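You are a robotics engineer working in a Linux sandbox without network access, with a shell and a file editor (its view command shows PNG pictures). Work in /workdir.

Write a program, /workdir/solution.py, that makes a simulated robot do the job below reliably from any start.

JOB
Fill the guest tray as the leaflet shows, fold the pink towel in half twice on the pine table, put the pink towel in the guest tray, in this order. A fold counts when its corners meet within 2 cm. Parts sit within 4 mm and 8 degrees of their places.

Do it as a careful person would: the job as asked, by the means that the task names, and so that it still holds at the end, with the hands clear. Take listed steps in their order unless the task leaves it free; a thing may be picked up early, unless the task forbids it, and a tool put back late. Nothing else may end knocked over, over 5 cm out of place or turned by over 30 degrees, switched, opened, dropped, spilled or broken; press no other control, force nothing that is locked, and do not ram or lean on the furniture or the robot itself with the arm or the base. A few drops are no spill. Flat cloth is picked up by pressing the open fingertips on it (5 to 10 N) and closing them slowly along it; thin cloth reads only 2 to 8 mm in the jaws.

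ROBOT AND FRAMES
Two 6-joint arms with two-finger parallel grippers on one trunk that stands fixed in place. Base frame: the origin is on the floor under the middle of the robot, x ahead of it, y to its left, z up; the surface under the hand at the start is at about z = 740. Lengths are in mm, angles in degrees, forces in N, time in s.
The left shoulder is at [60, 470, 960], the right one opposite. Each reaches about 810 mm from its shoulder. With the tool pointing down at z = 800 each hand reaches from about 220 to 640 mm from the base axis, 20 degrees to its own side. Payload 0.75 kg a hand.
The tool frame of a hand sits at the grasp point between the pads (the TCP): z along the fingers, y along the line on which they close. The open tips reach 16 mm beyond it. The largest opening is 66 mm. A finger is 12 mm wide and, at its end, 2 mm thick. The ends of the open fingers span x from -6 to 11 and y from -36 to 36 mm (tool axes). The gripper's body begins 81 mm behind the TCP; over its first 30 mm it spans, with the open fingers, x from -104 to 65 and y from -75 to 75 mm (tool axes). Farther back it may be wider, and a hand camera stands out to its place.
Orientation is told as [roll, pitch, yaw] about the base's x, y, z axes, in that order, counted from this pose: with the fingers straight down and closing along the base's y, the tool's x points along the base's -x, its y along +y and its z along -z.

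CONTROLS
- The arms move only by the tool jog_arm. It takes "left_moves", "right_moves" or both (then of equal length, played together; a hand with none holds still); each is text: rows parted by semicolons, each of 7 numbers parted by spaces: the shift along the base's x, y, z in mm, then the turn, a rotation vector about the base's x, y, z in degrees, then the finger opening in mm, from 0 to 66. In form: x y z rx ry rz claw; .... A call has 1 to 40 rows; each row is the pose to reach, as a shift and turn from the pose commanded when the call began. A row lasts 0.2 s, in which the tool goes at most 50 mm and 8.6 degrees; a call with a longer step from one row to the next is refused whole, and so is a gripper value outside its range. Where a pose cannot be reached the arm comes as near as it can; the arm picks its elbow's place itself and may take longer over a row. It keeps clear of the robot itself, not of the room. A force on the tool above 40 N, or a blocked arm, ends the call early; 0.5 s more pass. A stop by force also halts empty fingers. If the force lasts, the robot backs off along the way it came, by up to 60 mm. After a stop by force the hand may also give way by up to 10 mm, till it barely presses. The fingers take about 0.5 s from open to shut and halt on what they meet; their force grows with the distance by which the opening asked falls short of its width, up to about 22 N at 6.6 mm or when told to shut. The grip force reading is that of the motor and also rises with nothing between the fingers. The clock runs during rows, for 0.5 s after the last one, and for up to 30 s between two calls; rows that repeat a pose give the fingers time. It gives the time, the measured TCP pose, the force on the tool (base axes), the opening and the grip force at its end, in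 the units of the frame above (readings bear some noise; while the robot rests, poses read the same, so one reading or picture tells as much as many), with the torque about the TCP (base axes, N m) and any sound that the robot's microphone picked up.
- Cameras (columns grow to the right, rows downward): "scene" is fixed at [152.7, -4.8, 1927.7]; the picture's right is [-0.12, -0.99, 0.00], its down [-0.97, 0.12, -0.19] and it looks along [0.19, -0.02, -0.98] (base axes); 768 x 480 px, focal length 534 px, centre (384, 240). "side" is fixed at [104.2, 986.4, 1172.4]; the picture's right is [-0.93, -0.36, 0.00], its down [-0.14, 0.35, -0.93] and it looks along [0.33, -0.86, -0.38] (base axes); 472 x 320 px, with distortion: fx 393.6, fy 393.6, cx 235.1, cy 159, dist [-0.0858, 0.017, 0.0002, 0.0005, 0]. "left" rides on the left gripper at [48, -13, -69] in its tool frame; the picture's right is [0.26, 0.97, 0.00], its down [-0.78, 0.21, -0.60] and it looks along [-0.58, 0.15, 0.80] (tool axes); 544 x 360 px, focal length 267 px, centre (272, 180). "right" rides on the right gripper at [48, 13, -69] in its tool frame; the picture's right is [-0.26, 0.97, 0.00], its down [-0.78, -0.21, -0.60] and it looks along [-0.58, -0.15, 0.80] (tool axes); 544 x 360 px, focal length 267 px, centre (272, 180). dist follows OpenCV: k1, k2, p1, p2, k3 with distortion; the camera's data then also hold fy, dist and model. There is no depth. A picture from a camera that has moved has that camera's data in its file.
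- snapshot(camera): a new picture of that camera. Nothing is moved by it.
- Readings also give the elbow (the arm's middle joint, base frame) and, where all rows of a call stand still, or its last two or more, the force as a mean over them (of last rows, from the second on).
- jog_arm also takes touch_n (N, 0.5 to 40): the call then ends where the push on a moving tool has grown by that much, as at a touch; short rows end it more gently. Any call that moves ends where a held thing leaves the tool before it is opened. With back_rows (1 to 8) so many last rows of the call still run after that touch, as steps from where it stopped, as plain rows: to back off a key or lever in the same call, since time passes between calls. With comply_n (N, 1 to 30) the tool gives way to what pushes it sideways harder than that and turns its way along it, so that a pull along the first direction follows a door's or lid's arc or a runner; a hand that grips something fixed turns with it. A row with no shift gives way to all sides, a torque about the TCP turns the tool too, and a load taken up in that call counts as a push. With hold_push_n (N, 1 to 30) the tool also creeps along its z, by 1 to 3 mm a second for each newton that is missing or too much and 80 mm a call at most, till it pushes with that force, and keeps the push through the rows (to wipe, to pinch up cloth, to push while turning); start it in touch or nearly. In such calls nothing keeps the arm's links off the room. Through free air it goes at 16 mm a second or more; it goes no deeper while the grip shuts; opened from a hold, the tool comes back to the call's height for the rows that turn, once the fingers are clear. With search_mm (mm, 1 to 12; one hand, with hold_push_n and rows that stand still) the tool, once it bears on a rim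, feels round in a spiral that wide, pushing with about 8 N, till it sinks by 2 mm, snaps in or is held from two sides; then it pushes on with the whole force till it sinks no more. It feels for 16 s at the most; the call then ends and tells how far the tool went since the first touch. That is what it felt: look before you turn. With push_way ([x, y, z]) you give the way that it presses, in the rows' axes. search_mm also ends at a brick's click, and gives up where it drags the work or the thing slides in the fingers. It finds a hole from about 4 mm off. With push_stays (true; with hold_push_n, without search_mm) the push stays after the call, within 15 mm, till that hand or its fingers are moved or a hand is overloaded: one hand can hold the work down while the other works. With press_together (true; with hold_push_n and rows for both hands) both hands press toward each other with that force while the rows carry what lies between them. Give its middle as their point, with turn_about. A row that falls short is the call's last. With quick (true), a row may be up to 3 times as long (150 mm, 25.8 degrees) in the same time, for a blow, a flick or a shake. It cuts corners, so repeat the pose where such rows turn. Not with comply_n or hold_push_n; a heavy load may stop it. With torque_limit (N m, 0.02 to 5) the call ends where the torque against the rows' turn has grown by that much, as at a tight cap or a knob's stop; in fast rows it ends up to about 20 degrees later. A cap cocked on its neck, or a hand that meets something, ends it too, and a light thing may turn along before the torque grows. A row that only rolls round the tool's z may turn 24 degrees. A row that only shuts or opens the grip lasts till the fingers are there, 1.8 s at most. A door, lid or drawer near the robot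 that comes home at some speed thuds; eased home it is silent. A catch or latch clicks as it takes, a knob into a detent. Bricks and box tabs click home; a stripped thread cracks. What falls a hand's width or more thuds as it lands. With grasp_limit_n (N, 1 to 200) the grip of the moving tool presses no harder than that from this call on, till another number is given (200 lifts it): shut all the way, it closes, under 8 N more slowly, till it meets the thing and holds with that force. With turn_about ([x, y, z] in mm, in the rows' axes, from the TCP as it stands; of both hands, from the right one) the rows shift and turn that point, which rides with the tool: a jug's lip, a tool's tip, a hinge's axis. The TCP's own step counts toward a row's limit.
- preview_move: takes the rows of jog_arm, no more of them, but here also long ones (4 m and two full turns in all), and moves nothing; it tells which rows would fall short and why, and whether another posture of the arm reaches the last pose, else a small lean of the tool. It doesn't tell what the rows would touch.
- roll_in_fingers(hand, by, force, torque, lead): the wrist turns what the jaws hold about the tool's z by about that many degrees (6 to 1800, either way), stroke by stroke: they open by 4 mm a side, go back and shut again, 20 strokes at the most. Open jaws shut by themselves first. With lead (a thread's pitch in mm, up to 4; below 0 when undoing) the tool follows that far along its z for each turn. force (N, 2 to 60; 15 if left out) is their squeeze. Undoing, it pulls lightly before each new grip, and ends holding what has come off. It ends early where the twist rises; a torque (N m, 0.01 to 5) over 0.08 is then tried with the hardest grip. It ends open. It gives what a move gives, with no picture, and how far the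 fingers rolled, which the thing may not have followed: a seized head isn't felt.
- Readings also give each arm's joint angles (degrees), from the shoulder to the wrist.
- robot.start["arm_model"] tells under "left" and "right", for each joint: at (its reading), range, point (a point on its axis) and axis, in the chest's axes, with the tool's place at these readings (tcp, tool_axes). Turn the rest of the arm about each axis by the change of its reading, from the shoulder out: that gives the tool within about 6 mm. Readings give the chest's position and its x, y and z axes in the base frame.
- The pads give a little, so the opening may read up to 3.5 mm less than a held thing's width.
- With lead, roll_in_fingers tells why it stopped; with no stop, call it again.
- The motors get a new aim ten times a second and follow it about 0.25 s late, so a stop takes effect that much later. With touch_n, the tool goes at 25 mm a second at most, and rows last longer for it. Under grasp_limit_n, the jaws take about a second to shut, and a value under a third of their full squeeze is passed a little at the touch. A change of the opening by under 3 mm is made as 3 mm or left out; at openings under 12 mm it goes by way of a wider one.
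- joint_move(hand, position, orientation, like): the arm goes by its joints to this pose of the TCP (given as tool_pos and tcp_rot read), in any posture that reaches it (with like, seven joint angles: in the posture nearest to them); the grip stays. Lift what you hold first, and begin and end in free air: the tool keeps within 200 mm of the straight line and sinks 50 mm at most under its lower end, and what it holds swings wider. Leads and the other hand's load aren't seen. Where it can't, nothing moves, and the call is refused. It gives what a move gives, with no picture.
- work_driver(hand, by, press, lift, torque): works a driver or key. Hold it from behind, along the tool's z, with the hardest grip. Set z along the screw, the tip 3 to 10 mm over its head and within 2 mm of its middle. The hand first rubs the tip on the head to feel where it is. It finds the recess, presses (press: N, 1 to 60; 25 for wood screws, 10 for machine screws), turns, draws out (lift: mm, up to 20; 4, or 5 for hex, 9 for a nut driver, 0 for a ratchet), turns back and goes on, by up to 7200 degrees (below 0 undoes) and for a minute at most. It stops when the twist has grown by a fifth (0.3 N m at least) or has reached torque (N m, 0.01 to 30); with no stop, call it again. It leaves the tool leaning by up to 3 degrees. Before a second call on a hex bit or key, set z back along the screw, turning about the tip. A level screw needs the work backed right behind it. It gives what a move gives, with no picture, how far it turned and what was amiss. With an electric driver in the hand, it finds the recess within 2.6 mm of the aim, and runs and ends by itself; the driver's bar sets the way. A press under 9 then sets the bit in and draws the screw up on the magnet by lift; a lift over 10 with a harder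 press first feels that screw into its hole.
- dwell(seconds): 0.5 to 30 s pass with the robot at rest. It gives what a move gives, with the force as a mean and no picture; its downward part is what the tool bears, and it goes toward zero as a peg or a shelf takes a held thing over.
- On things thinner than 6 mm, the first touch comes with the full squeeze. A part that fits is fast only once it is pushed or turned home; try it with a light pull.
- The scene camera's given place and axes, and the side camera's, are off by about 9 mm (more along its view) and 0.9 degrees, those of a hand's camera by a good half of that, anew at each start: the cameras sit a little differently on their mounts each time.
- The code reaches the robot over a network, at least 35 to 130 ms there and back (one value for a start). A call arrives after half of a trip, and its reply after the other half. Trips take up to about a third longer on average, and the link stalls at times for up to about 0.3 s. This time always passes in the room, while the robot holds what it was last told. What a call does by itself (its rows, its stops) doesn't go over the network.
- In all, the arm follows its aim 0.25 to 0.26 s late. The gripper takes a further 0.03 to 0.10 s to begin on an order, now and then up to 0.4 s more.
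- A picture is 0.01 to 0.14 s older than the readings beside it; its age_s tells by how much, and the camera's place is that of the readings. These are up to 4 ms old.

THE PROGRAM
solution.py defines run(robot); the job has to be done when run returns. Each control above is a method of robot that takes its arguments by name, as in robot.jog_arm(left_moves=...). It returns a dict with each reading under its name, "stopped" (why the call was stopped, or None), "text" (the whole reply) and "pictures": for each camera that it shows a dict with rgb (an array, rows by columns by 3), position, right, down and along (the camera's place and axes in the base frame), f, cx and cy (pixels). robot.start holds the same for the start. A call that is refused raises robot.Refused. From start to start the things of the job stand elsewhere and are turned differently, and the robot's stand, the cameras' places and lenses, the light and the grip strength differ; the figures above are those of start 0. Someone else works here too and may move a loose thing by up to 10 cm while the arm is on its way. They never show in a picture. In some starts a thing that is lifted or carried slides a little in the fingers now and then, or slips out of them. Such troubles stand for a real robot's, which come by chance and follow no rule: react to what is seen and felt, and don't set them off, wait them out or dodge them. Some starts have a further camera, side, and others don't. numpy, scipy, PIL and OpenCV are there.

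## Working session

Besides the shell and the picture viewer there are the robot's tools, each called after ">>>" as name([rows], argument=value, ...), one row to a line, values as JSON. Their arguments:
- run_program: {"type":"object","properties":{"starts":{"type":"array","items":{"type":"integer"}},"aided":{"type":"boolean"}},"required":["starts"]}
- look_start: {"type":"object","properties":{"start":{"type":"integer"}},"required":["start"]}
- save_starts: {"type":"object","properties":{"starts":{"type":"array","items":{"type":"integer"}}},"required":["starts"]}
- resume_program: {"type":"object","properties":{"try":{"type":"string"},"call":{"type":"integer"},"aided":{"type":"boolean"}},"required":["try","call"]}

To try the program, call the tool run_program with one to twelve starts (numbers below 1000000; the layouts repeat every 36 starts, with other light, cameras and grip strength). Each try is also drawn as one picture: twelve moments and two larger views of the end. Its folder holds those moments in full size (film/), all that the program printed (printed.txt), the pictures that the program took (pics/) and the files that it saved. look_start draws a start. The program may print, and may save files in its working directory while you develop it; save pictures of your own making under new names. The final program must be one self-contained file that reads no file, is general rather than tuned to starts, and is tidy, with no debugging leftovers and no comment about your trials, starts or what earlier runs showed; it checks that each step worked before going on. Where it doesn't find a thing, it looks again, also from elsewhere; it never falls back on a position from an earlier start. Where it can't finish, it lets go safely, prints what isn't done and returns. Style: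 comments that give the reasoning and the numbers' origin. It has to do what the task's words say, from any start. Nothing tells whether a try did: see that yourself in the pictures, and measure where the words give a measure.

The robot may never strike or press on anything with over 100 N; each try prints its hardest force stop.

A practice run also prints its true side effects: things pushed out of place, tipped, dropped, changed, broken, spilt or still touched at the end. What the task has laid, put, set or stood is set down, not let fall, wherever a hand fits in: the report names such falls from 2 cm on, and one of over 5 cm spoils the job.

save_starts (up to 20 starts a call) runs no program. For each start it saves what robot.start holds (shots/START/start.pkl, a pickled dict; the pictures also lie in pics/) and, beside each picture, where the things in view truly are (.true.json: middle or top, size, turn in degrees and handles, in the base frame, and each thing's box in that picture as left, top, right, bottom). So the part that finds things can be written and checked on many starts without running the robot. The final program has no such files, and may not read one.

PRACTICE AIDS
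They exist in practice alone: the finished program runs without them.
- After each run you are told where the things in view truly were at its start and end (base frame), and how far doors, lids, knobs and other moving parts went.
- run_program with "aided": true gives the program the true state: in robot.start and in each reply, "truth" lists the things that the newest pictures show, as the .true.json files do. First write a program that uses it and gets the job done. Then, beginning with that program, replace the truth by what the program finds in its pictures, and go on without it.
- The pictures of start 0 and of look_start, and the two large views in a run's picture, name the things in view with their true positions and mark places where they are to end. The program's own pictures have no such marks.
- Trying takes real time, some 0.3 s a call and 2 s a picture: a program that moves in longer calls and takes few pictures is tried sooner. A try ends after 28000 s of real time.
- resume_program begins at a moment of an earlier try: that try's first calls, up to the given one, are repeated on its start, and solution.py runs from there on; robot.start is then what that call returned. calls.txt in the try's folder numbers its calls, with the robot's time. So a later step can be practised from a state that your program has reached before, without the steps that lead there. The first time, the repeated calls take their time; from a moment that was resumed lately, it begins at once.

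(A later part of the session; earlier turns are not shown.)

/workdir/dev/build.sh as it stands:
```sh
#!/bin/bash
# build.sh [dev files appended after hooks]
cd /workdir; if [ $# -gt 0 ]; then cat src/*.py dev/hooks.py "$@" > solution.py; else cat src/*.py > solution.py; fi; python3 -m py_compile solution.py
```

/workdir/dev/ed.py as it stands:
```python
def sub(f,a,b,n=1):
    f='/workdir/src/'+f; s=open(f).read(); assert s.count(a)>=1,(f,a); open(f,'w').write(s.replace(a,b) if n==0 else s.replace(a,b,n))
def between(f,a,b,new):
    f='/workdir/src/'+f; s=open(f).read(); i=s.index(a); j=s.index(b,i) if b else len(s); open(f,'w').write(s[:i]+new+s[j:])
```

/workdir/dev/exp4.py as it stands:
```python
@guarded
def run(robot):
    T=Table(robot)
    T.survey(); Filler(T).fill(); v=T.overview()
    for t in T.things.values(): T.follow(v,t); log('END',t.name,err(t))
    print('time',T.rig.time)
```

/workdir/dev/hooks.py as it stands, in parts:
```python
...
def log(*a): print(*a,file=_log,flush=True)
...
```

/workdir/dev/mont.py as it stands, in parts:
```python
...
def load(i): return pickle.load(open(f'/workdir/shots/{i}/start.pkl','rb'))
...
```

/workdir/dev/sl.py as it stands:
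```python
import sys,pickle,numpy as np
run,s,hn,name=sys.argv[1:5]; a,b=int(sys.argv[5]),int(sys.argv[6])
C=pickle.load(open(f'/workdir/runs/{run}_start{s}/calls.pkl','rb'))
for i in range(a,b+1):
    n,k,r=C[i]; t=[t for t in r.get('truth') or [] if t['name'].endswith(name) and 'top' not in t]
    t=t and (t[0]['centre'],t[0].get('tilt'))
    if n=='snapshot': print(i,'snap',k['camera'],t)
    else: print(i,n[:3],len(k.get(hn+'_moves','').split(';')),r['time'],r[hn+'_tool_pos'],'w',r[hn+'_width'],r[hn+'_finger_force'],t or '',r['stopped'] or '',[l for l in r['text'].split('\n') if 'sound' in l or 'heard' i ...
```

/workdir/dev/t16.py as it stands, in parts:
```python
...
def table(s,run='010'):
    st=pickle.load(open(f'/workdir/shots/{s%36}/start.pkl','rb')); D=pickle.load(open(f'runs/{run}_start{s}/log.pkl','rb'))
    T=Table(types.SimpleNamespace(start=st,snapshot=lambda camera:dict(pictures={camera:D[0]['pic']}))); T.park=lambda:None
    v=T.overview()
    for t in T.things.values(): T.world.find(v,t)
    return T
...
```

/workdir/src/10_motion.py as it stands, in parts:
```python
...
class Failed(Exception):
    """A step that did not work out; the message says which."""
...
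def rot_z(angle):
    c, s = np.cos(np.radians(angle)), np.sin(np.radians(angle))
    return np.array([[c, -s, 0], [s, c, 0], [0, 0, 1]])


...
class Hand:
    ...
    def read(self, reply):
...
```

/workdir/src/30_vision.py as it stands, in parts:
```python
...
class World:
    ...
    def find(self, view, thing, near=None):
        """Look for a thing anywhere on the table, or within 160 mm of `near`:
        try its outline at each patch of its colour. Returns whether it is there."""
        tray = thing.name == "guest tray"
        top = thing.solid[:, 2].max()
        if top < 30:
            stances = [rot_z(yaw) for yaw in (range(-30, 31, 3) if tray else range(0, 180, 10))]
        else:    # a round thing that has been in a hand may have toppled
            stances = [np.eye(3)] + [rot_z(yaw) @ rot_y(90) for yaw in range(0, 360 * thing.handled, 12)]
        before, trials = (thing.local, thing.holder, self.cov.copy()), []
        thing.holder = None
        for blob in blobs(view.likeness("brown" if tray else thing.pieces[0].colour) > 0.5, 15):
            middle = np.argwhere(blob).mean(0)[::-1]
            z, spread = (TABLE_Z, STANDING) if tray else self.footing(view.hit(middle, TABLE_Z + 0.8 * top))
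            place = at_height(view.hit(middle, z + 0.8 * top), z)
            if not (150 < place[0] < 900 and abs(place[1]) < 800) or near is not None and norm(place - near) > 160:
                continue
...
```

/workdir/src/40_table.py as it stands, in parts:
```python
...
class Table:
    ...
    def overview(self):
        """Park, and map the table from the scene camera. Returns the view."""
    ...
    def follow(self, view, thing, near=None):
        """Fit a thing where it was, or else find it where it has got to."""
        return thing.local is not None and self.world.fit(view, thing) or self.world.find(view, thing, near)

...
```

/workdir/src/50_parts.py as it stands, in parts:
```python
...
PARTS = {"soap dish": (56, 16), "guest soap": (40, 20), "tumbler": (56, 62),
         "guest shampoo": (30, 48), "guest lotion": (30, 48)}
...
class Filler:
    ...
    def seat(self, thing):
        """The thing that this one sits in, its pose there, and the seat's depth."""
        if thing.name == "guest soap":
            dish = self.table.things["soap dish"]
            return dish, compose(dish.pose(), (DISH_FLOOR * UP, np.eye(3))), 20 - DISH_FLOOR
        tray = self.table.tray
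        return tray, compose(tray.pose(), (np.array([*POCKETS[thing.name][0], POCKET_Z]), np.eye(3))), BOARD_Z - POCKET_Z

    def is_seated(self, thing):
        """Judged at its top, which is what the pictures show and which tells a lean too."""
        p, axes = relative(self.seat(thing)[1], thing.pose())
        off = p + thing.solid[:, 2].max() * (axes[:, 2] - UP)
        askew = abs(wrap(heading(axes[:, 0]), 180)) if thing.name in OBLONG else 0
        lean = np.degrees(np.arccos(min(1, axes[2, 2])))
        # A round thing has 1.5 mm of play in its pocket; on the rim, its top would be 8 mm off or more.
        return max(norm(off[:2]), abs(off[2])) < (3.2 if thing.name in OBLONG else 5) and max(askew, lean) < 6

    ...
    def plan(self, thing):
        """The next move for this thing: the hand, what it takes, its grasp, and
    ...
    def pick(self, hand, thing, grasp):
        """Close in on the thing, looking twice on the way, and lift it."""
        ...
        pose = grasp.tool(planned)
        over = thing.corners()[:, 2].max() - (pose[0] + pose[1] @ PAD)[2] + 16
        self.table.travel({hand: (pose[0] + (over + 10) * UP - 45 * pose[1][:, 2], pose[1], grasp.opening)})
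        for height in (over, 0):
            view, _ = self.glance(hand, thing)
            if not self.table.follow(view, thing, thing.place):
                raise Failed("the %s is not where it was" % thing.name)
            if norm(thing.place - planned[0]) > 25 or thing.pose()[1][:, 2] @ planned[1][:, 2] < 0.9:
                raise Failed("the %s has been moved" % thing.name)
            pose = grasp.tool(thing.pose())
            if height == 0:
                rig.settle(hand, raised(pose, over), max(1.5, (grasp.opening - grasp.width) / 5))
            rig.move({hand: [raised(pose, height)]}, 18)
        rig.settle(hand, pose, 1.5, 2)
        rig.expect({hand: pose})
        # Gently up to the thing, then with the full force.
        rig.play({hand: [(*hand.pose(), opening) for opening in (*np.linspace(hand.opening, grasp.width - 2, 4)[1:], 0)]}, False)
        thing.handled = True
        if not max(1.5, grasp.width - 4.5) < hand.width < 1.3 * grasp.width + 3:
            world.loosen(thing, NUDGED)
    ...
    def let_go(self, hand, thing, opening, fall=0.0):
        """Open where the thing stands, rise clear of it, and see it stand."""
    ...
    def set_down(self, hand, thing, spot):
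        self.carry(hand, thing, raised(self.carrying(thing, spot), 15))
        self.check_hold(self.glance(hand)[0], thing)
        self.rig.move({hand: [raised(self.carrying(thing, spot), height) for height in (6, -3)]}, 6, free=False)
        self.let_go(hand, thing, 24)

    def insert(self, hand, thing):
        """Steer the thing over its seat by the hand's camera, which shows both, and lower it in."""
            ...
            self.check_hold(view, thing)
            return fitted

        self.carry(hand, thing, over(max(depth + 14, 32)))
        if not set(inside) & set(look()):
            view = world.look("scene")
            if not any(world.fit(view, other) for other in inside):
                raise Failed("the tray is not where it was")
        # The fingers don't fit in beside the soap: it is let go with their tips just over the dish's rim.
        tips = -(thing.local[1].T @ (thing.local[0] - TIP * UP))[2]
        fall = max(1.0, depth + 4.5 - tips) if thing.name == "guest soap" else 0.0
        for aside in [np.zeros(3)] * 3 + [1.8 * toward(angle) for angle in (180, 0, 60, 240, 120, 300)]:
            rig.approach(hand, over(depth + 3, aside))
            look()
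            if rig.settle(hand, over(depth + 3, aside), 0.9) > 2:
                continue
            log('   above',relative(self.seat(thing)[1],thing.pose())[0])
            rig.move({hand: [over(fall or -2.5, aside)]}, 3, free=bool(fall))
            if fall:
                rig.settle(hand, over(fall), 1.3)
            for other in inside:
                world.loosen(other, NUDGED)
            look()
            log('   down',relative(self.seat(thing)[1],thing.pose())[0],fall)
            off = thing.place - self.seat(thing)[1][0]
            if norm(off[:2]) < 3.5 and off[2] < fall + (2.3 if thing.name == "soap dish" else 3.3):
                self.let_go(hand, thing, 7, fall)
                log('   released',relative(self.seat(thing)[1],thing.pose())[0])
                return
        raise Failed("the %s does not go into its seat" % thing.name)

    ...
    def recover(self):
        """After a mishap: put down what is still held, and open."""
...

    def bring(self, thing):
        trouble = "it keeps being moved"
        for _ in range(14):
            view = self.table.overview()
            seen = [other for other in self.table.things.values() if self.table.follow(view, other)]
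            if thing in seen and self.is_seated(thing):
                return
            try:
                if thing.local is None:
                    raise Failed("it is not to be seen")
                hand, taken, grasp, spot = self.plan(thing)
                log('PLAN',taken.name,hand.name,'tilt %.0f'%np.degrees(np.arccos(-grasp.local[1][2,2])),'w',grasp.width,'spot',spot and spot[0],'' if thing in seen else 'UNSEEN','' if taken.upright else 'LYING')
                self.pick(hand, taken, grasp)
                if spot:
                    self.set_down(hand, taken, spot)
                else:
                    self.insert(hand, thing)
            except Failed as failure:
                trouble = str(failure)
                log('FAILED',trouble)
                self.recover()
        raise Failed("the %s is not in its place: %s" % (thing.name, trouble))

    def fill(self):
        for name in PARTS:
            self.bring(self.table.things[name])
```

View /workdir/view/a.png

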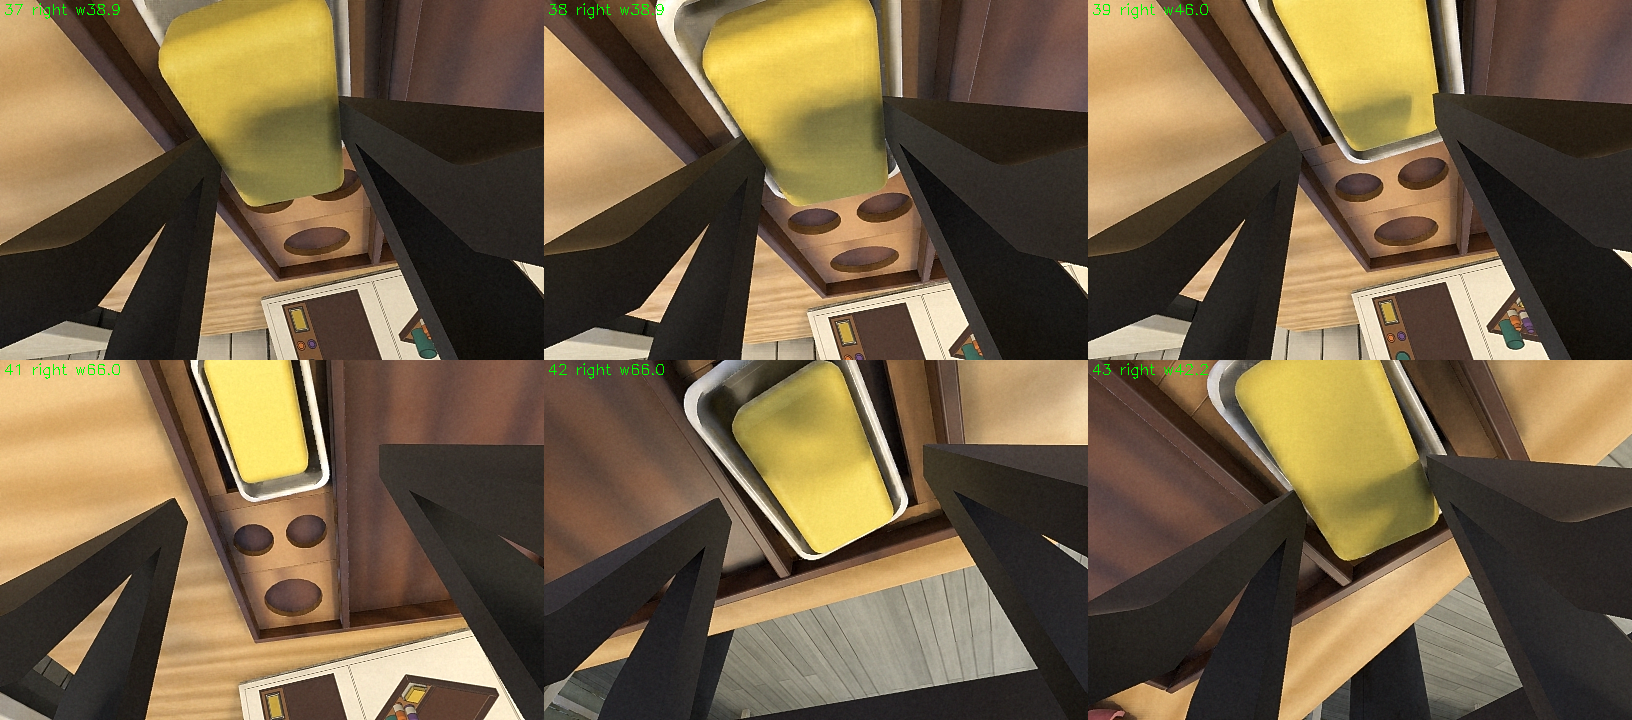

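```bash
cd /workdir; cat > /tmp/e2.py <<'EOF'
exec(open('dev/ed.py').read())
V='30_vision.py'; P='50_parts.py'
sub(V,'''        if top < 30:
            stances = [rot_z(yaw) for yaw in (range(-30, 31, 3) if tray else range(0, 180, 10))]
        else:    # a round thing that has been in a hand may have toppled
            stances = [np.eye(3)] + [''','''        # Of the turns that look alike, the one nearest to the last is kept, since a grasp may be planned on it.
        last = 0 if thing.local is None or not thing.upright else thing.yaw
        if top < 30:
            stances = [rot_z(yaw) for yaw in (range(-45, 46, 3) if tray else last + np.arange(-90, 90, 10))]
        else:    # a round thing that has been in a hand may have toppled
            stances = [rot_z(last)] + [''')
sub(P,'''        fall = max(1.0, depth + 4.5 - tips) if''','''        fall = max(1.0, depth + 6 - tips) if''')
sub(P,'''        # The fingers don't fit in beside the soap: it is let go with their tips just over the dish's rim.
''','''        # Fingers that open beside the soap wedge in the dish: it is let go with their tips over the rim.
''')
sub(P,"self.let_go(hand, thing, 7, fall)","self.let_go(hand, thing, 5 if fall else 7, fall)")
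sub(P,'''                raise Failed("the %s has been moved" % thing.name)
''','''                raise Failed("the %s has been moved" % thing.name)
            if self.is_seated(thing):
                raise Failed("the %s looks seated from close by, but not from afar" % thing.name)
''')
between(P,"    def bring(self",None,'''    def bring(self, thing):
        """Move a thing one step nearer to its seat."""
        if thing.local is None:
            raise Failed("it is not to be seen")
        hand, taken, grasp, spot = self.plan(thing)
        log('PLAN',taken.name,hand.name,'tilt %.0f'%np.degrees(np.arccos(-grasp.local[1][2,2])),'w',grasp.width,'spot',spot and spot[0],'' if taken.upright else 'LYING')
        self.pick(hand, taken, grasp)
        if spot:
            self.set_down(hand, taken, spot)
        else:
            self.insert(hand, thing)

    def fill(self):
        """Work on the first part that is not in its seat, until all are."""
        parts, trouble, tries = list(map(self.table.things.get, PARTS)), "it keeps being moved", []
        while True:
            view = self.table.overview()
            seen = [thing for thing in self.table.things.values() if self.table.follow(view, thing)]
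            loose = [thing for thing in parts if thing.local is None or not self.is_seated(thing)
                     or thing not in seen and tries[-1:] == [thing] and tries.count(thing) < 4]
            if not loose:
                return
            tries.append(loose[0])
            if tries.count(loose[0]) > 12:
                raise Failed("the %s is not in its place: %s" % (loose[0].name, trouble))
            try:
                self.bring(loose[0])
            except Failed as failure:
                trouble = str(failure)
                log('FAILED',trouble)
                self.recover()
''')
sub(P,'''        """Judged at its top, which is what the pictures show and which tells a lean too."""
''','''        """Judged at its top, which is what the pictures show and which tells a lean too."""
        if thing.name == "guest soap" and self.table.things["soap dish"].local is None:
            return False
''')
EOF
python3 /tmp/e2.py && dev/build.sh dev/exp4.py; grep -v "fit \|LOOK\|hold [0-9]" runs/017_start9/log.txt | tail -32 | cut -c1-150
```

```text
PLAN guest lotion right tilt 0 w 30 spot None UNSEEN 
   above [-1.1  1.1  8.6]
   hold unseen 28.5
   down [1.  0.4 1. ] 0.0
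   released [ 1.1 -0.   1.2]
PLAN guest lotion right tilt 8 w 30 spot None UNSEEN 
   hold unseen 29.1
   hold unseen 29.1
   above [0.1 0.9 9.4]
   hold unseen 29.3
   down [1.6 1.4 0.1] 0.0
   released [-0.3 -0.2  0.5]
PLAN guest lotion right tilt 0 w 30 spot None UNSEEN 
   above [ 0.2  1.2 10.2]
   hold unseen 28.5
   down [ 1.  -0.1  0.1] 0.0
   released [ 1.4 -0.2  0.4]
PLAN guest lotion right tilt 8 w 30 spot None UNSEEN 
   hold unseen 28.3
   hold unseen 28.3
   above [0.1 0.4 8.6]
   hold unseen 28.3
   down [0.1 0.  0.5] 0.0
   released [1.7 1.6 0.7]
FAILED no way was found to take it to the tray
FAILED no way was found to take it to the tray
FAILED no way was found to take it to the tray
FAILED no way was found to take it to the tray
FAILED no way was found to take it to the tray
FAILED no way was found to take it to the tray
FAILED no way was found to take it to the tray
FAILED the guest lotion is not in its place: no way was found to take it to the tray
```

>>> run_program(starts=[2,9,17,21,22,23,24,25], aided=true)

```text
start 2: the program ran to its end; ended at 753 s after 576 calls; force stops 0; side effects: none; picture: runs/018_start2/film.png
truly, at the start (base frame, mm): soap dish middle [579.0, 332.0, 750.0], turned 101.0 degrees; guest soap middle [470.0, 318.0, 752.0], turned -23.0 degrees; tumbler middle [351.0, 276.0, 784.0], turned -65.0 degrees; guest lotion middle [641.0, 166.0, 780.0], turned -140.0 degrees; guest shampoo middle [705.0, 189.0, 780.0], turned -28.0 degrees; pink towel middle [450.0, 8.0, 763.0], its own corners [[340.0, -23.0, 743.0], [440.0, -69.0, 743.0], [593.0, -93.0, 743.0], [356.0, -8.0, 791.0]], 26% lying open; pine table top [565.0, -50.0, 740.0], turned -90.0 degrees; guest tray top [395.0, -288.0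, 745.0], turned -90.0 degrees; guest tray middle [395.0, -335.0, 752.0], turned -90.0 degrees
truly, at the end (base frame, mm): soap dish middle [319.0, -418.0, 755.0], turned -90.0 degrees; guest soap middle [318.0, -419.0, 761.0], turned 89.0 degrees; tumbler middle [485.0, -420.0, 789.0], turned -81.0 degrees; guest lotion middle [437.0, -415.0, 767.0], turned 31.0 degrees; guest shampoo middle [406.0, -453.0, 777.0], turned -143.0 degrees; pink towel middle [450.0, 8.0, 763.0], its own corners [[340.0, -23.0, 743.0], [440.0, -69.0, 743.0], [593.0, -93.0, 743.0], [356.0, -8.0, 791.0]], 26% lying open; pine table top [565.0, -50.0, 740.0], turned -90.0 degrees; guest tray top [396.0, -274.0, 745.0], turned -90.0 degrees; guest tray middle [396.0, -321.0, 752.0], turned -90.0 degrees
FAILED the guest shampoo is not in its place: no way was found to take it to the tray

start 9: the program ran to its end; ended at 183 s after 127 calls; force stops 0; side effects: none; picture: runs/018_start9/film.png
truly, at the start (base frame, mm): soap dish middle [343.0, 332.0, 750.0], turned 120.0 degrees; guest soap middle [460.0, 273.0, 752.0], turned 13.0 degrees; tumbler middle [580.0, 172.0, 784.0], turned 54.0 degrees; guest lotion middle [520.0, 100.0, 780.0], turned 3.0 degrees; guest shampoo middle [354.0, 156.0, 780.0], turned 180.0 degrees; pink towel middle [494.0, -70.0, 761.0], its own corners [[411.0, -148.0, 743.0], [507.0, -143.0, 747.0], [657.0, -103.0, 744.0], [426.0, -133.0, 801.0]], 27% lying open; pine table top [615.0, -100.0, 740.0], turned -90.0 degrees; guest tray top [445.0, -338.0, 745.0], turned -90.0 degrees
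truly, at the end (base frame, mm): soap dish middle [368.0, -665.0, 750.0], turned -143.0 degrees; guest soap middle [460.0, 273.0, 752.0], turned 13.0 degrees; tumbler middle [580.0, 172.0, 784.0], turned 54.0 degrees; guest lotion middle [520.0, 100.0, 780.0], turned 3.0 degrees; guest shampoo middle [354.0, 156.0, 780.0], turned 180.0 degrees; pink towel middle [494.0, -70.0, 761.0], its own corners [[411.0, -148.0, 743.0], [507.0, -143.0, 747.0], [657.0, -103.0, 744.0], [426.0, -133.0, 801.0]], 27% lying open; pine table top [615.0, -100.0, 740.0], turned -90.0 degrees; guest tray top [412.0, -371.0, 745.0], turned -88.0 degrees; guest tray middle [414.0, -418.0, 752.0], turned -88.0 degrees
FAILED the soap dish is not in its place: the soap dish is not where it was

start 17: the program ran to its end; ended at 616 s after 483 calls; force stops 0; side effects: none; picture: runs/018_start17/film.png
truly, at the start (base frame, mm): soap dish middle [345.0, 375.0, 750.0], turned -123.0 degrees; guest soap middle [619.0, 364.0, 752.0], turned 56.0 degrees; tumbler middle [459.0, 219.0, 784.0], turned 71.0 degrees; guest lotion middle [510.0, 147.0, 780.0], turned -8.0 degrees; guest shampoo middle [476.0, 393.0, 780.0], turned -126.0 degrees; pink towel middle [467.0, -37.0, 761.0], its own corners [[353.0, -37.0, 743.0], [431.0, -99.0, 743.0], [594.0, -144.0, 743.0], [367.0, -37.0, 792.0]], 28% lying open; pine table top [615.0, -100.0, 740.0], turned -90.0 degrees; guest tray top [445.0, -338.0, 745.0], turned -90.0 degrees; guest tray middle [445.0, -385.0, 752.0], turned -90.0 degrees
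truly, at the end (base frame, mm): soap dish middle [369.0, -483.0, 755.0], turned -90.0 degrees; guest soap middle [367.0, -484.0, 761.0], turned 91.0 degrees; tumbler middle [536.0, -483.0, 789.0], turned 12.0 degrees; guest lotion middle [456.0, -462.0, 784.0], turned -170.0 degrees; guest shampoo middle [458.0, -505.0, 784.0], turned 146.0 degrees; pink towel middle [467.0, -37.0, 761.0], its own corners [[353.0, -37.0, 743.0], [431.0, -99.0, 743.0], [594.0, -144.0, 743.0], [367.0, -37.0, 792.0]], 28% lying open; pine table top [615.0, -100.0, 740.0], turned -90.0 degrees; guest tray top [444.0, -341.0, 745.0], turned -90.0 degrees; guest tray middle [445.0, -388.0, 752.0], turned -90.0 degrees
time 616.1

start 21: the program ran to its end; ended at 897 s after 739 calls; force stops 1, the hardest at 40 N; side effects: none; picture: runs/018_start21/film.png
truly, at the start (base frame, mm): soap dish middle [350.0, 466.0, 750.0], turned -83.0 degrees; guest soap middle [431.0, 350.0, 752.0], turned -145.0 degrees; tumbler middle [520.0, 409.0, 784.0], turned -155.0 degrees; guest lotion middle [415.0, 225.0, 780.0], turned -10.0 degrees; guest shampoo middle [340.0, 360.0, 780.0], turned -107.0 degrees; pink towel middle [472.0, 78.0, 761.0], its own corners [[380.0, 19.0, 743.0], [486.0, 4.0, 746.0], [633.0, 31.0, 743.0], [409.0, 29.0, 813.0]], 27% lying open; pine table top [565.0, -50.0, 740.0], turned -90.0 degrees; guest tray top [395.0, -288.0, 745.0], turned -90.0 degrees
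truly, at the end (base frame, mm): soap dish middle [362.0, -563.0, 750.0], turned 89.0 degrees; guest soap middle [359.0, -560.0, 756.0], turned -91.0 degrees; tumbler middle [492.0, -428.0, 789.0], turned 57.0 degrees; guest lotion middle [412.0, -405.0, 784.0], turned 25.0 degrees; guest shampoo middle [412.0, -448.0, 784.0], turned 173.0 degrees; pink towel middle [472.0, 78.0, 761.0], its own corners [[380.0, 19.0, 743.0], [486.0, 4.0, 746.0], [633.0, 31.0, 743.0], [409.0, 29.0, 813.0]], 27% lying open; pine table top [565.0, -50.0, 740.0], turned -90.0 degrees; guest tray top [400.0, -284.0, 745.0], turned -90.0 degrees; guest tray middle [400.0, -331.0, 752.0], turned -90.0 degrees
FAILED the soap dish is not in its place: the soap dish has slipped

start 22: the program ran to its end; ended at 754 s after 568 calls; force stops 0; side effects: none; picture: runs/018_start22/film.png
truly, at the start (base frame, mm): soap dish middle [304.0, 416.0, 750.0], turned -41.0 degrees; guest soap middle [324.0, 250.0, 752.0], turned -60.0 degrees; tumbler middle [420.0, 472.0, 784.0], turned -129.0 degrees; guest lotion middle [311.0, 327.0, 780.0], turned -70.0 degrees; guest shampoo middle [432.0, 225.0, 780.0], turned 76.0 degrees; pink towel middle [437.0, 64.0, 760.0], its own corners [[319.0, 70.0, 743.0], [405.0, 3.0, 743.0], [567.0, -51.0, 743.0], [340.0, 53.0, 789.0]], 28% lying open; pine table top [565.0, -50.0, 740.0], turned -90.0 degrees; guest tray top [395.0, -288.0, 745.0], turned -90.0 degrees; guest tray middle [395.0, -335.0, 752.0], turned -90.0 degrees
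truly, at the end (base frame, mm): soap dish middle [316.0, -426.0, 755.0], turned 90.0 degrees; guest soap middle [316.0, -426.0, 761.0], turned -89.0 degrees; tumbler middle [484.0, -425.0, 789.0], turned 107.0 degrees; guest lotion middle [377.0, -523.0, 755.0], turned 80.0 degrees; guest shampoo middle [409.0, -447.0, 784.0], turned 49.0 degrees; pink towel middle [437.0, 64.0, 760.0], its own corners [[319.0, 70.0, 743.0], [405.0, 3.0, 743.0], [567.0, -51.0, 743.0], [340.0, 53.0, 789.0]], 28% lying open; pine table top [565.0, -50.0, 740.0], turned -90.0 degrees; guest tray top [396.0, -282.0, 745.0], turned -90.0 degrees; guest tray middle [396.0, -329.0, 752.0], turned -90.0 degrees
FAILED the guest lotion is not in its place: no way was found to take it to the tray

start 23: the program ran to its end; ended at 365 s after 283 calls; force stops 0; side effects: none; picture: runs/018_start23/film.png
truly, at the start (base frame, mm): soap dish middle [579.0, 269.0, 750.0], turned -113.0 degrees; guest soap middle [311.0, 419.0, 752.0], turned 126.0 degrees; tumbler middle [539.0, 467.0, 784.0], turned -140.0 degrees; guest lotion middle [658.0, 394.0, 780.0], turned 90.0 degrees; guest shampoo middle [347.0, 227.0, 780.0], turned 53.0 degrees; pink towel middle [412.0, 131.0, 762.0], its own corners [[297.0, 119.0, 743.0], [399.0, 57.0, 743.0], [558.0, 42.0, 743.0], [327.0, 121.0, 800.0]], 26% lying open; pine table top [565.0, 0.0, 740.0], turned -90.0 degrees; guest tray top [395.0, -238.0, 745.0], turned -90.0 degrees; guest tray middle [395.0, -285.0, 752.0], turned -90.0 degrees; leaflet middle [723.0, -212.0, 873.0], turned -93.0 degrees
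truly, at the end (base frame, mm): soap dish middle [317.0, -381.0, 755.0], turned 90.0 degrees; guest soap middle [317.0, -381.0, 761.0], turned -90.0 degrees; tumbler middle [514.0, -484.0, 784.0], turned 75.0 degrees; guest lotion middle [658.0, 394.0, 780.0], turned 90.0 degrees; guest shampoo middle [347.0, 227.0, 780.0], turned 53.0 degrees; pink towel middle [412.0, 131.0, 762.0], its own corners [[297.0, 119.0, 743.0], [399.0, 57.0, 743.0], [558.0, 42.0, 743.0], [327.0, 121.0, 800.0]], 26% lying open; pine table top [565.0, 0.0, 740.0], turned -90.0 degrees; guest tray top [395.0, -238.0, 745.0], turned -90.0 degrees
FAILED the tumbler is not in its place: no way was found to take it to the tray

start 24: the program ran to its end; ended at 807 s after 622 calls; force stops 0; side effects: none; picture: runs/018_start24/film.png
truly, at the start (base frame, mm): soap dish middle [459.0, 275.0, 750.0], turned 50.0 degrees; guest soap middle [542.0, 386.0, 752.0], turned 150.0 degrees; tumbler middle [487.0, 509.0, 784.0], turned 138.0 degrees; guest lotion middle [717.0, 264.0, 780.0], turned -101.0 degrees; guest shampoo middle [345.0, 469.0, 780.0], turned 154.0 degrees; pink towel middle [430.0, 43.0, 761.0], its own corners [[331.0, -14.0, 743.0], [420.0, -31.0, 749.0], [569.0, -42.0, 745.0], [354.0, 18.0, 804.0]], 27% lying open; pine table top [565.0, 0.0, 740.0], turned -90.0 degrees; guest tray top [395.0, -238.0, 745.0], turned -90.0 degrees; guest tray middle [395.0, -285.0, 752.0], turned -90.0 degrees
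truly, at the end (base frame, mm): soap dish middle [315.0, -381.0, 755.0], turned -90.0 degrees; guest soap middle [314.0, -380.0, 761.0], turned -89.0 degrees; tumbler middle [483.0, -382.0, 789.0], turned -24.0 degrees; guest lotion middle [414.0, -362.0, 772.0], turned -178.0 degrees; guest shampoo middle [405.0, -403.0, 784.0], turned 34.0 degrees; pink towel middle [430.0, 43.0, 761.0], its own corners [[331.0, -14.0, 743.0], [420.0, -31.0, 749.0], [569.0, -42.0, 745.0], [354.0, 18.0, 804.0]], 27% lying open; pine table top [565.0, 0.0, 740.0], turned -90.0 degrees; guest tray top [395.0, -238.0, 745.0], turned -90.0 degrees
FAILED the guest lotion is not in its place: no way was found to take it to the tray

start 25: the program ran to its end; ended at 611 s after 483 calls; force stops 0; side effects: none; picture: runs/018_start25/film.png
truly, at the start (base frame, mm): soap dish middle [347.0, 293.0, 750.0], turned 93.0 degrees; guest soap middle [602.0, 240.0, 752.0], turned -156.0 degrees; tumbler middle [465.0, 412.0, 784.0], turned -18.0 degrees; guest lotion middle [537.0, 124.0, 780.0], turned 79.0 degrees; guest shampoo middle [517.0, 267.0, 780.0], turned 78.0 degrees; pink towel middle [458.0, -25.0, 761.0], its own corners [[374.0, -98.0, 743.0], [470.0, -99.0, 748.0], [625.0, -65.0, 746.0], [393.0, -72.0, 802.0]], 29% lying open; pine table top [615.0, -100.0, 740.0], turned -90.0 degrees; guest tray top [445.0, -338.0, 745.0], turned -90.0 degrees; guest tray middle [445.0, -385.0, 752.0], turned -90.0 degrees
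truly, at the end (base frame, mm): soap dish middle [368.0, -480.0, 755.0], turned 90.0 degrees; guest soap middle [369.0, -481.0, 761.0], turned -90.0 degrees; tumbler middle [535.0, -480.0, 789.0], turned -121.0 degrees; guest lotion middle [374.0, -779.0, 755.0], turned -110.0 degrees; guest shampoo middle [459.0, -501.0, 784.0], turned -18.0 degrees; pink towel middle [458.0, -25.0, 761.0], its own corners [[374.0, -98.0, 743.0], [470.0, -99.0, 748.0], [625.0, -65.0, 746.0], [393.0, -72.0, 802.0]], 29% lying open; pine table top [615.0, -100.0, 740.0], turned -90.0 degrees; guest tray top [445.0, -337.0, 745.0], turned -90.0 degrees; guest tray middle [445.0, -384.0, 752.0], turned -90.0 degrees
FAILED the guest lotion is not in its place: no way was found to take it to the tray
```

```bash
cd /workdir; for s in 9 23 17; do echo == $s; grep -v "fit \|LOOK\|hold [0-9]" runs/018_start$s/log.txt | head -42 | cut -c1-110 | tr '\n' ';' | sed 's/  */ /g; s/PLAN/\nPLAN/g'; done; cat dev/jt.py
```

```text
== 9

PLAN soap dish left tilt 0 w 56 spot [324. 4. 740.] ;
PLAN soap dish right tilt 8 w 56 spot None ; above [-0.9 0.4 9.4]; down [ 0.5 -0.3 -0.4] 0.0; released [12.9 -9. 15.6];
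PLAN soap dish right tilt 0 w 56 spot None ;FAILED the soap dish is not where it was;
PLAN soap dish right tilt 0 w 56 spot None ;FAILED the soap dish is not where it was;
PLAN soap dish right tilt 0 w 56 spot None ;FAILED the soap dish is not where it was;
PLAN soap dish right tilt 0 w 56 spot None ;FAILED the soap dish is not where it was;
PLAN soap dish right tilt 0 w 56 spot None ;FAILED the soap dish is not where it was;
PLAN soap dish right tilt 0 w 56 spot None ;FAILED the soap dish is not where it was;
PLAN soap dish right tilt 0 w 56 spot None ;FAILED the soap dish is not where it was;
PLAN soap dish right tilt 0 w 56 spot None ;FAILED the soap dish is not where it was;
PLAN soap dish right tilt 0 w 56 spot None ;FAILED the soap dish is not where it was;
PLAN soap dish right tilt 0 w 56 spot None ;FAILED the soap dish is not where it was;FAILED the soap dish is not in its place: the soap dish is not where it was;== 23

PLAN soap dish left tilt 8 w 56 spot [260. -20. 740.] ;
PLAN soap dish right tilt 0 w 56 spot None ; above [-0.5 -0.7 9.6]; down [-0.7 -0.7 -0.8] 0.0; released [-0.7 -0.5 -0.8];
PLAN guest soap left tilt 0 w 40 spot [268. 40. 740.] ;
PLAN guest soap right tilt 0 w 40 spot None ; above [ 1.8 -0.1 18. ]; down [0.2 0.9 9.5] 9.63018983064136; released [ 0.5 -0.7 0.6];
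PLAN tumbler left tilt 0 w 56 spot [312. -4. 740.] ;
PLAN tumbler right tilt 8 w 56 spot None ; above [-1.6 -1.3 8.5]; down [-1.3 -2.4 5.3] 0.0; above [-2.1 0. 8.2]; down [ 3.7 -3. 3.1] 0.0; above [-1.6 0.5 9.1]; hold unseen 53.4; down [4.9 1.6 4.1] 0.0; hold unseen 53.2; hold unseen 53.2; above [0.5 0.3 8.6]; hold unseen 53.2; down [7.4 0.6 2.8] 0.0; hold unseen 53.2; hold unseen 53.2; above [-0.7 1.5 9.2]; down [ 8.9 1.6 10.2] 0.0; above [ 1.2 -1.6 9.7]; down [ 8.9 -1.2 12.1] 0.0;FAILED the tumbler does not go into its seat;FAILED no way was found to take it to the tray;FAILED no way was found to take it to the tray;FAILED no way was found to take it to the tray;FAILED no way was found to take it to the tray;FAILED no way was found to take it to the tray;FAILED no way was found to take it to the tray;FAILED no way was found to take it to the tray;FAILED no way was found to take it to the tray;FAILED no way was found to take it to the tray;FAILED no way was found to take it to the tray;FAILED the tumbler is not in its place: no way was found to take it to the tray;== 17

PLAN soap dish left tilt 0 w 56 spot [324. 52. 740.] ;
PLAN soap dish right tilt 8 w 56 spot None ; above [0.1 0.1 9.3]; down [-0.3 0.3 -0.2] 0.0; released [ 0.4 0.4 -0.3];
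PLAN guest soap left tilt 16 w 40 spot [304. -36. 740.] ;
PLAN guest soap right tilt 16 w 40 spot None ; above [-1.6 1. 17.1]; down [-1.1 -0.3 8.6] 9.813370780648892; released [-2.6 -1.5 0.5];
PLAN guest soap right tilt 0 w 40 spot None ;FAILED the guest soap looks seated from close by, but not from afar;
PLAN tumbler left tilt 0 w 56 spot [320. 44. 740.] ;FAILED the tumbler has been moved;
PLAN tumbler left tilt 0 w 56 spot [320. 44. 740.] ;
PLAN tumbler right tilt 8 w 56 spot None ; above [-1.5 0.8 9.2]; down [2.2 0.1 2.5] 0.0; released [1.1 0.5 2.9];
PLAN guest soap right tilt 0 w 40 spot None ;FAILED the guest soap looks seated from close by, but not from afar;
PLAN guest shampoo left tilt 0 w 30 spot [316. 44. 740.] ;
PLAN guest shampoo right tilt 8 w 30 spot None ; above [-3.3 0.4 7.4]; hold unseen 28.4; down [5.2 2.1 4.3] 0.0; hold unseen 28.4; hold unseen 28.4; hold unseen 28.4; hold unseen 28.4; hold unseen 28.4;FAILED the guest shampoo does not go into its seat; hold unseen 28.4;
PLAN guest soap right tilt 0 w 40 spot None ;FAILED the guest soap looks seated from close by, but not from afar;
PLAN guest shampoo right tilt 0 w 30 spot None ; above [-0.4 -0.6 9.6]; down [ 1. -0.4 0.5] 0.0; released [0.1 0.5 0.8];
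PLAN guest soap right tilt 0 w 40 spot None ;FAILED the guest soap looks seated from close by, but not from afar;
PLAN guest lotion left tilt 8 w 30 spot [316. 80. 740.] ;# jt.py run start hand a b: joint commands and readings for calls a..b
import sys; exec(open('/workdir/dev/replay.py').read())
run,s,hn,a,b=sys.argv[1:6]; a=int(a); b=int(b)
C=pickle.load(open(f'/workdir/runs/{run}_start{s}/calls.pkl','rb'))
os.environ['LOGFILE']='/workdir/view/replay.txt'; G={'__name__':'sol'}; exec(open('/workdir/solution.py').read(),G); globals().update({k:v for k,v in G.items() if k not in('run','C')})
H=Hand(hn,C[0][2]); np.set_printoptions(precision=2,floatmode='fixed',sign=' ')
cmd=None
for i,(n,k,r) in enumerate(C[:b+1]):
    if n=='snapshot' or n=='start': continue
    q0=H.q; H.read(r)
    if n=='joint_move' and k['hand']==hn: cmd=(np.array(k['position']),Rotation.from_euler('xyz',k['orientation'],degrees=True).as_matrix()@DOWN)
    rows=k.get(hn+'_moves')
    if rows and cmd:
        R=np.array([[float(v) for v in x.split()] for x in rows.split(';')]); cmd=(cmd[0]+R[-1,:3],rot_vec(R[-1,3:6])@cmd[1])
    if r['stopped']: cmd=H.tool(H.q)
    if i>=a and rows:
        qc=H.joints(*cmd,H.q); print(i,len(R),'moved',H.q-q0,'lag',qc-H.q,'p',np.round(H.tool(H.q)[0],1))
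        if i==b or i==a: print('   q',H.q,'band',*H.lag_band(H.q))
```

```bash
cd /workdir; awk '/PLAN tumbler right/{p=1} p' runs/018_start23/log.txt | grep "LOOK\|above\|down" | head -24 | tr '\n' ';'; echo; python3 dev/jt.py 018 23 right 168 200 | cut -c1-190; python3 dev/sl.py 018 9 right dish 60 84 | cut -c1-150
```

```text
LOOK 46 right t=246.4 call 185;LOOK 47 right t=248.1 call 187;LOOK 48 right t=256.1 call 193;LOOK 49 right t=269.8 call 205;LOOK 50 scene t=269.8 call 206;LOOK 51 right t=271.8 call 208;   above [-1.6 -1.3  8.5];LOOK 52 right t=278.2 call 213;   down [-1.3 -2.4  5.3] 0.0;LOOK 53 right t=280.4 call 215;   above [-2.1  0.   8.2];LOOK 54 right t=286.8 call 220;   down [ 3.7 -3.   3.1] 0.0;LOOK 55 right t=288.9 call 222;   above [-1.6  0.5  9.1];LOOK 56 right t=295.4 call 227;   down [4.9 1.6 4.1] 0.0;LOOK 57 right t=297.2 call 229;LOOK 58 right t=303.9 call 234;   above [0.5 0.3 8.6];LOOK 59 right t=310.4 call 239;   down [7.4 0.6 2.8] 0.0;LOOK 60 right t=312.4 call 241;LOOK 61 right t=319.1 call 246;
184 18 moved [105.55  55.99 -48.20   0.01 -16.36  21.18] lag [ 0.38  0.30 -1.42 -0.00  0.41  0.04] p [314.00  -0.60 908.80]
186 5 moved [ 0.21  5.46  2.24  0.30 -6.67  0.09] lag [ 0.40 -0.10 -0.33 -0.07  0.07  0.55] p [ 312.60    4.30  849.20]
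188 4 moved [ 0.22  3.00  2.23 -0.02 -5.20  0.56] lag [ 0.13  0.07 -0.43 -0.03 -0.18  0.10] p [ 309.60    4.10  812.20]
189 5 moved [ 0.12  0.42 -0.30  0.05 -0.26 -0.89] lag [-0.21 -0.16 -0.25 -0.03 -0.08 -0.03] p [ 309.20    6.10  810.00]
190 5 moved [-0.83 -0.00 -0.02 -0.03  0.03  0.18] lag [-0.20 -0.22 -0.17 -0.02 -0.10 -0.19] p [ 316.20    2.40  810.10]
191 4 moved [ 0.04  0.07  0.11 -0.01 -0.28  0.06] lag [-0.24 -0.29 -0.28 -0.01  0.18 -0.25] p [ 315.90    2.70  809.00]
192 2 moved [ 0.02 -0.99 -1.16 -0.00  1.44 -0.04] lag [-0.23 -3.07 -0.78 -0.05  0.62 -0.16] p [ 317.90    6.50  823.50]
194 2 moved [-0.13 -1.63 -1.66  0.01  3.58 -0.30] lag [-0.20 -3.34 -0.29  0.01  0.06 -0.07] p [ 319.60    6.30  845.70]
195 3 moved [-3.56 -4.79  7.98 -1.61 -3.26  9.62] lag [-0.23 -2.83  0.22  0.06 -0.55  0.00] p [339.80 -33.50 849.50]
196 3 moved [-4.29 -2.87  6.02 -1.03 -2.44  8.42] lag [ 0.03 -2.86  0.15 -0.32 -0.43  0.47] p [361.30 -74.30 845.10]
197 3 moved [-3.92 -3.38  5.52 -0.19 -2.10 -1.30] lag [-0.13 -2.64  0.09 -0.22 -0.58  0.17] p [ 375.20 -111.00  847.00]
198 3 moved [-4.62 -2.31  4.80 -0.05 -2.67 -0.77] lag [-0.26 -2.76 -0.29  0.29  0.11 -0.34] p [ 391.40 -148.90  843.50]
199 3 moved [-5.16 -2.36  3.21  0.70 -0.97 -2.55] lag [-0.18 -2.57 -0.32  0.13  0.24 -0.26] p [ 408.10 -186.70  846.90]
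200 3 moved [-5.13 -1.52  2.39  0.38 -0.72 -2.52] lag [-0.24 -2.43 -0.22 -0.05  0.08 -0.07] p [ 423.30 -223.90  847.40]
   q [ 35.70  20.72 105.00  -4.91  44.93   8.02] band [-0.17 -2.37 -0.60 -0.17 -0.33 -0.12] [ 0.17 -0.29  0.18  0.17  0.02  0.20]
60 snap right ([326.0, -2.0, 764.0], 0)
61 jog 2 82.5 [327.5, 1.6, 802.5] w 55.0 32.5 ([327.0, -1.0, 788.0], 0)  []
62 jog 3 83.7 [329.1, -42.8, 800.8] w 55.0 32.8 ([329.0, -45.0, 787.0], 0)  []
63 jog 3 84.8 [332.4, -87.4, 801.3] w 55.0 32.7 ([332.0, -90.0, 787.0], 0)  []
64 jog 3 86.0 [336.6, -130.9, 799.8] w 55.0 33.1 ([336.0, -133.0, 786.0], 0)  []
65 jog 3 87.2 [341.2, -177.0, 801.1] w 55.0 32.2 ([341.0, -179.0, 787.0], 0)  []
66 jog 3 88.4 [343.1, -218.9, 800.5] w 55.0 32.2 ([343.0, -221.0, 787.0], 0)  []
67 jog 3 89.6 [346.4, -266.2, 800.4] w 55.0 32.7 ([346.0, -268.0, 787.0], 0)  []
68 jog 3 90.8 [350.8, -308.9, 801.4] w 55.0 32.6 ([350.0, -310.0, 788.0], 0)  []
69 jog 3 92.0 [354.4, -354.5, 802.1] w 55.0 31.9 ([353.0, -355.0, 788.0], 0)  []
70 jog 3 93.2 [358.4, -399.4, 801.8] w 55.0 32.7 ([357.0, -399.0, 788.0], 0)  []
71 jog 3 94.4 [361.5, -443.2, 801.2] w 55.0 31.9 ([360.0, -442.0, 788.0], 0)  []
72 jog 3 95.6 [368.9, -482.4, 800.2] w 55.0 32.5 ([367.0, -481.0, 787.0], 0)  []
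73 snap right ([367.0, -481.0, 787.0], 0)
74 jog 5 97.5 [367.8, -481.8, 778.0] w 55.0 32.9 ([366.0, -480.0, 764.0], 0)  []
75 snap right ([366.0, -480.0, 764.0], 0)
76 jog 5 99.4 [367.5, -482.4, 777.3] w 55.0 32.1 ([366.0, -480.0, 763.0], 1)  []
77 jog 5 101.0 [368.2, -482.6, 777.1] w 55.0 32.2 ([367.0, -481.0, 763.0], 0)  []
78 jog 5 102.5 [366.9, -482.4, 777.2] w 55.0 32.8 ([365.0, -481.0, 764.0], 0)  []
79 jog 5 104.1 [368.6, -482.5, 778.8] w 55.0 32.9 ([367.0, -480.0, 765.0], 1)  []
80 snap right ([367.0, -480.0, 764.0], 1)
81 jog 4 105.8 [369.8, -483.3, 768.6] w 55.0 32.1 ([368.0, -481.0, 755.0], 0)  []
82 snap right ([368.0, -481.0, 755.0], 0)
83 jog 2 111.9 [370.1, -483.2, 769.0] w 55.4 0.0 ([369.0, -481.0, 755.0], 0)  []
84 jog 4 113.2 [367.3, -482.7, 800.1] w 55.5 0.1 ([366.0, -481.0, 787.0], 6)  []
```

```bash
cd /workdir; python3 dev/jt.py 018 23 right 207 228 | cut -c1-190; python3 - <<'EOF'
import pickle
C=pickle.load(open('/workdir/runs/018_start9/calls.pkl','rb'))
for i in (83,84): print(C[i][1]); print(C[i][2]['text'][:900])
EOF
```

```text
207 5 moved [ 0.25  2.54  1.20 -0.03 -3.94 -0.06] lag [-0.08 -0.11  0.02 -0.39 -0.36  0.25] p [ 485.80 -376.30  823.20]
   q [ 13.48  23.15 106.62  -3.54  41.02  -2.79] band [-0.17 -2.40 -0.60 -0.17 -0.33 -0.12] [ 0.17 -0.29  0.18  0.17  0.02  0.20]
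209 5 moved [-0.11  0.32 -0.13 -0.61 -0.02  0.35] lag [ 0.06 -0.35  0.15 -0.07 -0.20  0.18] p [ 486.50 -378.40  821.40]
210 5 moved [ 0.54 -0.45  0.49  0.43 -0.39  0.53] lag [-0.46  0.04 -0.31 -0.02  0.21 -0.37] p [ 484.40 -373.60  822.70]
211 5 moved [-0.44  0.25 -0.34 -0.24  0.46 -0.18] lag [-0.32 -0.13 -0.06  0.09 -0.16 -0.45] p [ 485.40 -377.40  822.10]
212 4 moved [-0.04  0.67 -0.20 -0.09 -1.78  0.03] lag [-0.19  0.73  0.20  0.25 -0.10 -0.54] p [ 491.10 -376.20  818.90]
214 6 moved [ -0.06  -5.10  10.05   0.54 -14.31  -1.30] lag [-0.14 -0.27 -0.10  0.14 -0.14 -0.13] p [ 481.40 -375.10  822.90]
216 5 moved [ 0.33 -0.17  0.13 -1.04 -0.16  2.77] lag [-0.22 -0.12 -0.07 -0.11 -0.01  0.11] p [ 481.30 -374.10  823.80]
217 5 moved [-0.15  0.06 -0.03  0.19  0.07 -0.13] lag [-0.09 -0.15 -0.03 -0.01 -0.07  0.25] p [ 481.30 -375.00  823.40]
218 5 moved [ 0.09  0.03 -0.06  0.09  0.35  0.08] lag [-0.15 -0.18  0.04 -0.03 -0.42  0.20] p [ 480.40 -374.50  823.10]
219 4 moved [-0.14  0.69 -0.12 -0.12 -1.86  0.26] lag [-0.08  0.78  0.32 -0.01 -0.66  0.06] p [ 485.70 -374.00  820.70]
221 6 moved [ -1.59  -3.70   7.13  11.95  -9.52 -10.52] lag [ 0.04  0.09 -0.12 -1.27 -0.38  1.42] p [ 474.90 -376.00  826.80]
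223 5 moved [ 1.02 -0.39  0.95 -6.15 -0.66  6.52] lag [-0.18 -0.11  0.02  0.14 -0.53 -0.36] p [ 470.30 -374.60  825.70]
224 5 moved [-0.17 -0.16  0.27  1.15 -0.10 -1.62] lag [-0.06 -0.00 -0.21 -0.46 -0.47  0.63] p [ 469.20 -375.20  825.70]
225 5 moved [ 0.12 -0.05 -0.26 -0.21  0.21  0.49] lag [-0.15  0.07  0.00 -0.37 -0.67  0.39] p [ 470.30 -374.20  827.00]
226 4 moved [-0.01  1.14  0.20  0.80 -2.74 -0.69] lag [-0.28  0.89 -0.00  0.13 -0.28 -0.21] p [ 474.50 -373.20  822.00]
228 5 moved [ 0.07 -1.38  1.00 -0.12  0.88 -0.36] lag [-0.18 -0.14  0.01 -0.27 -0.37  0.32] p [ 468.00 -374.10  825.80]
   q [ 12.94  14.93 125.71   3.02  11.45  -6.54] band [-0.17 -2.02 -0.60 -0.17 -0.33 -0.12] [ 0.17 -0.17  0.18  0.17  0.02  0.20]
{'right_moves': '5.953 0.855 8.339 0.056 -1.279 -0.244 0.000; 5.953 0.855 8.339 0.056 -1.279 -0.244 62.000'}
time: 111.9
left_tool_pos: [227.4, 631.1, 1019.3]
left_tcp_rot: [1.0, 0.0, 19.5]
left_contact_force: [-0.8, -0.1, -0.5]
left_ft_torque: [-0.02, -0.01, -0.02]
left_width: 65.9
left_finger_force: 0.1
left_joint angles: [-43.2, -23.8, 0.0, 121.3, -0.9, 82.0, -23.6]
left_elbow: [12.0, 425.1, 1259.0]
right_tool_pos: [370.1, -483.2, 769.0]
right_tcp_rot: [1.4, -9.4, -6.8]
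right_contact_force: [-1.8, -1.3, 2.0]
right_ft_torque: [0.72, 0.12, 0.12]
right_width: 55.4
right_finger_force: 0.0
right_joint angles: [-2.9, 15.9, 0.0, 136.7, 2.4, 18.0, 1.5]
right_elbow: [199.1, -477.0, 1231.9]
right joints allow a turn about the tool's z of: [170.0, -180.0]
chest position: [-0.3, 0.0, 959.9]
chest axes: [[1.0, 0.0, 0.0001], [0.0, 1.0, 0.0], [-0.0001, 0.0, 1.0]]
{'right_moves': '0.128 -1.212 14.476 -0.072 -0.875 0.033 62.000; -0.318 -1.033 23.400 -0.025 -0.841 0.067 62.000; 5.545 -1.226 35.426 -0.029 -1.629 0.102 62.000; 5.043 -1.043 44.474 0.131 -1.594 -0.427 62.000'}
time: 113.2
left_tool_pos: [227.4, 631.1, 1019.3]
left_tcp_rot: [1.0, 0.0, 19.5]
left_contact_force: [-0.6, -1.4, 0.3]
left_ft_torque: [0.01, 0.0, 0.0]
left_width: 65.9
left_finger_force: 0.1
left_joint angles: [-43.2, -23.8, 0.0, 121.3, -0.9, 82.0, -23.6]
left_elbow: [12.0, 425.1, 1259.0]
right_tool_pos: [367.3, -482.7, 800.1]
right_tcp_rot: [1.5, -8.8, -6.8]
right_contact_force: [-0.4, 0.8, -10.9]
right_ft_torque: [-0.42, 0.15, -0.01]
right_width: 55.5
right_finger_force: 0.1
right_joint angles: [-2.9, 9.6, 0.0, 136.3, 2.0, 25.3, 2.0]
right_elbow: [168.1, -475.8, 1246.1]
right joints allow a turn about the tool's z of: [170.0, -180.0]
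chest position: [-0.1, -0.1, 959.9]
chest axes: [[1.0, 0.0, -0.0001], [0.0, 1.0, 0.0001], [0.0001, -0.0001, 1.0]]
```

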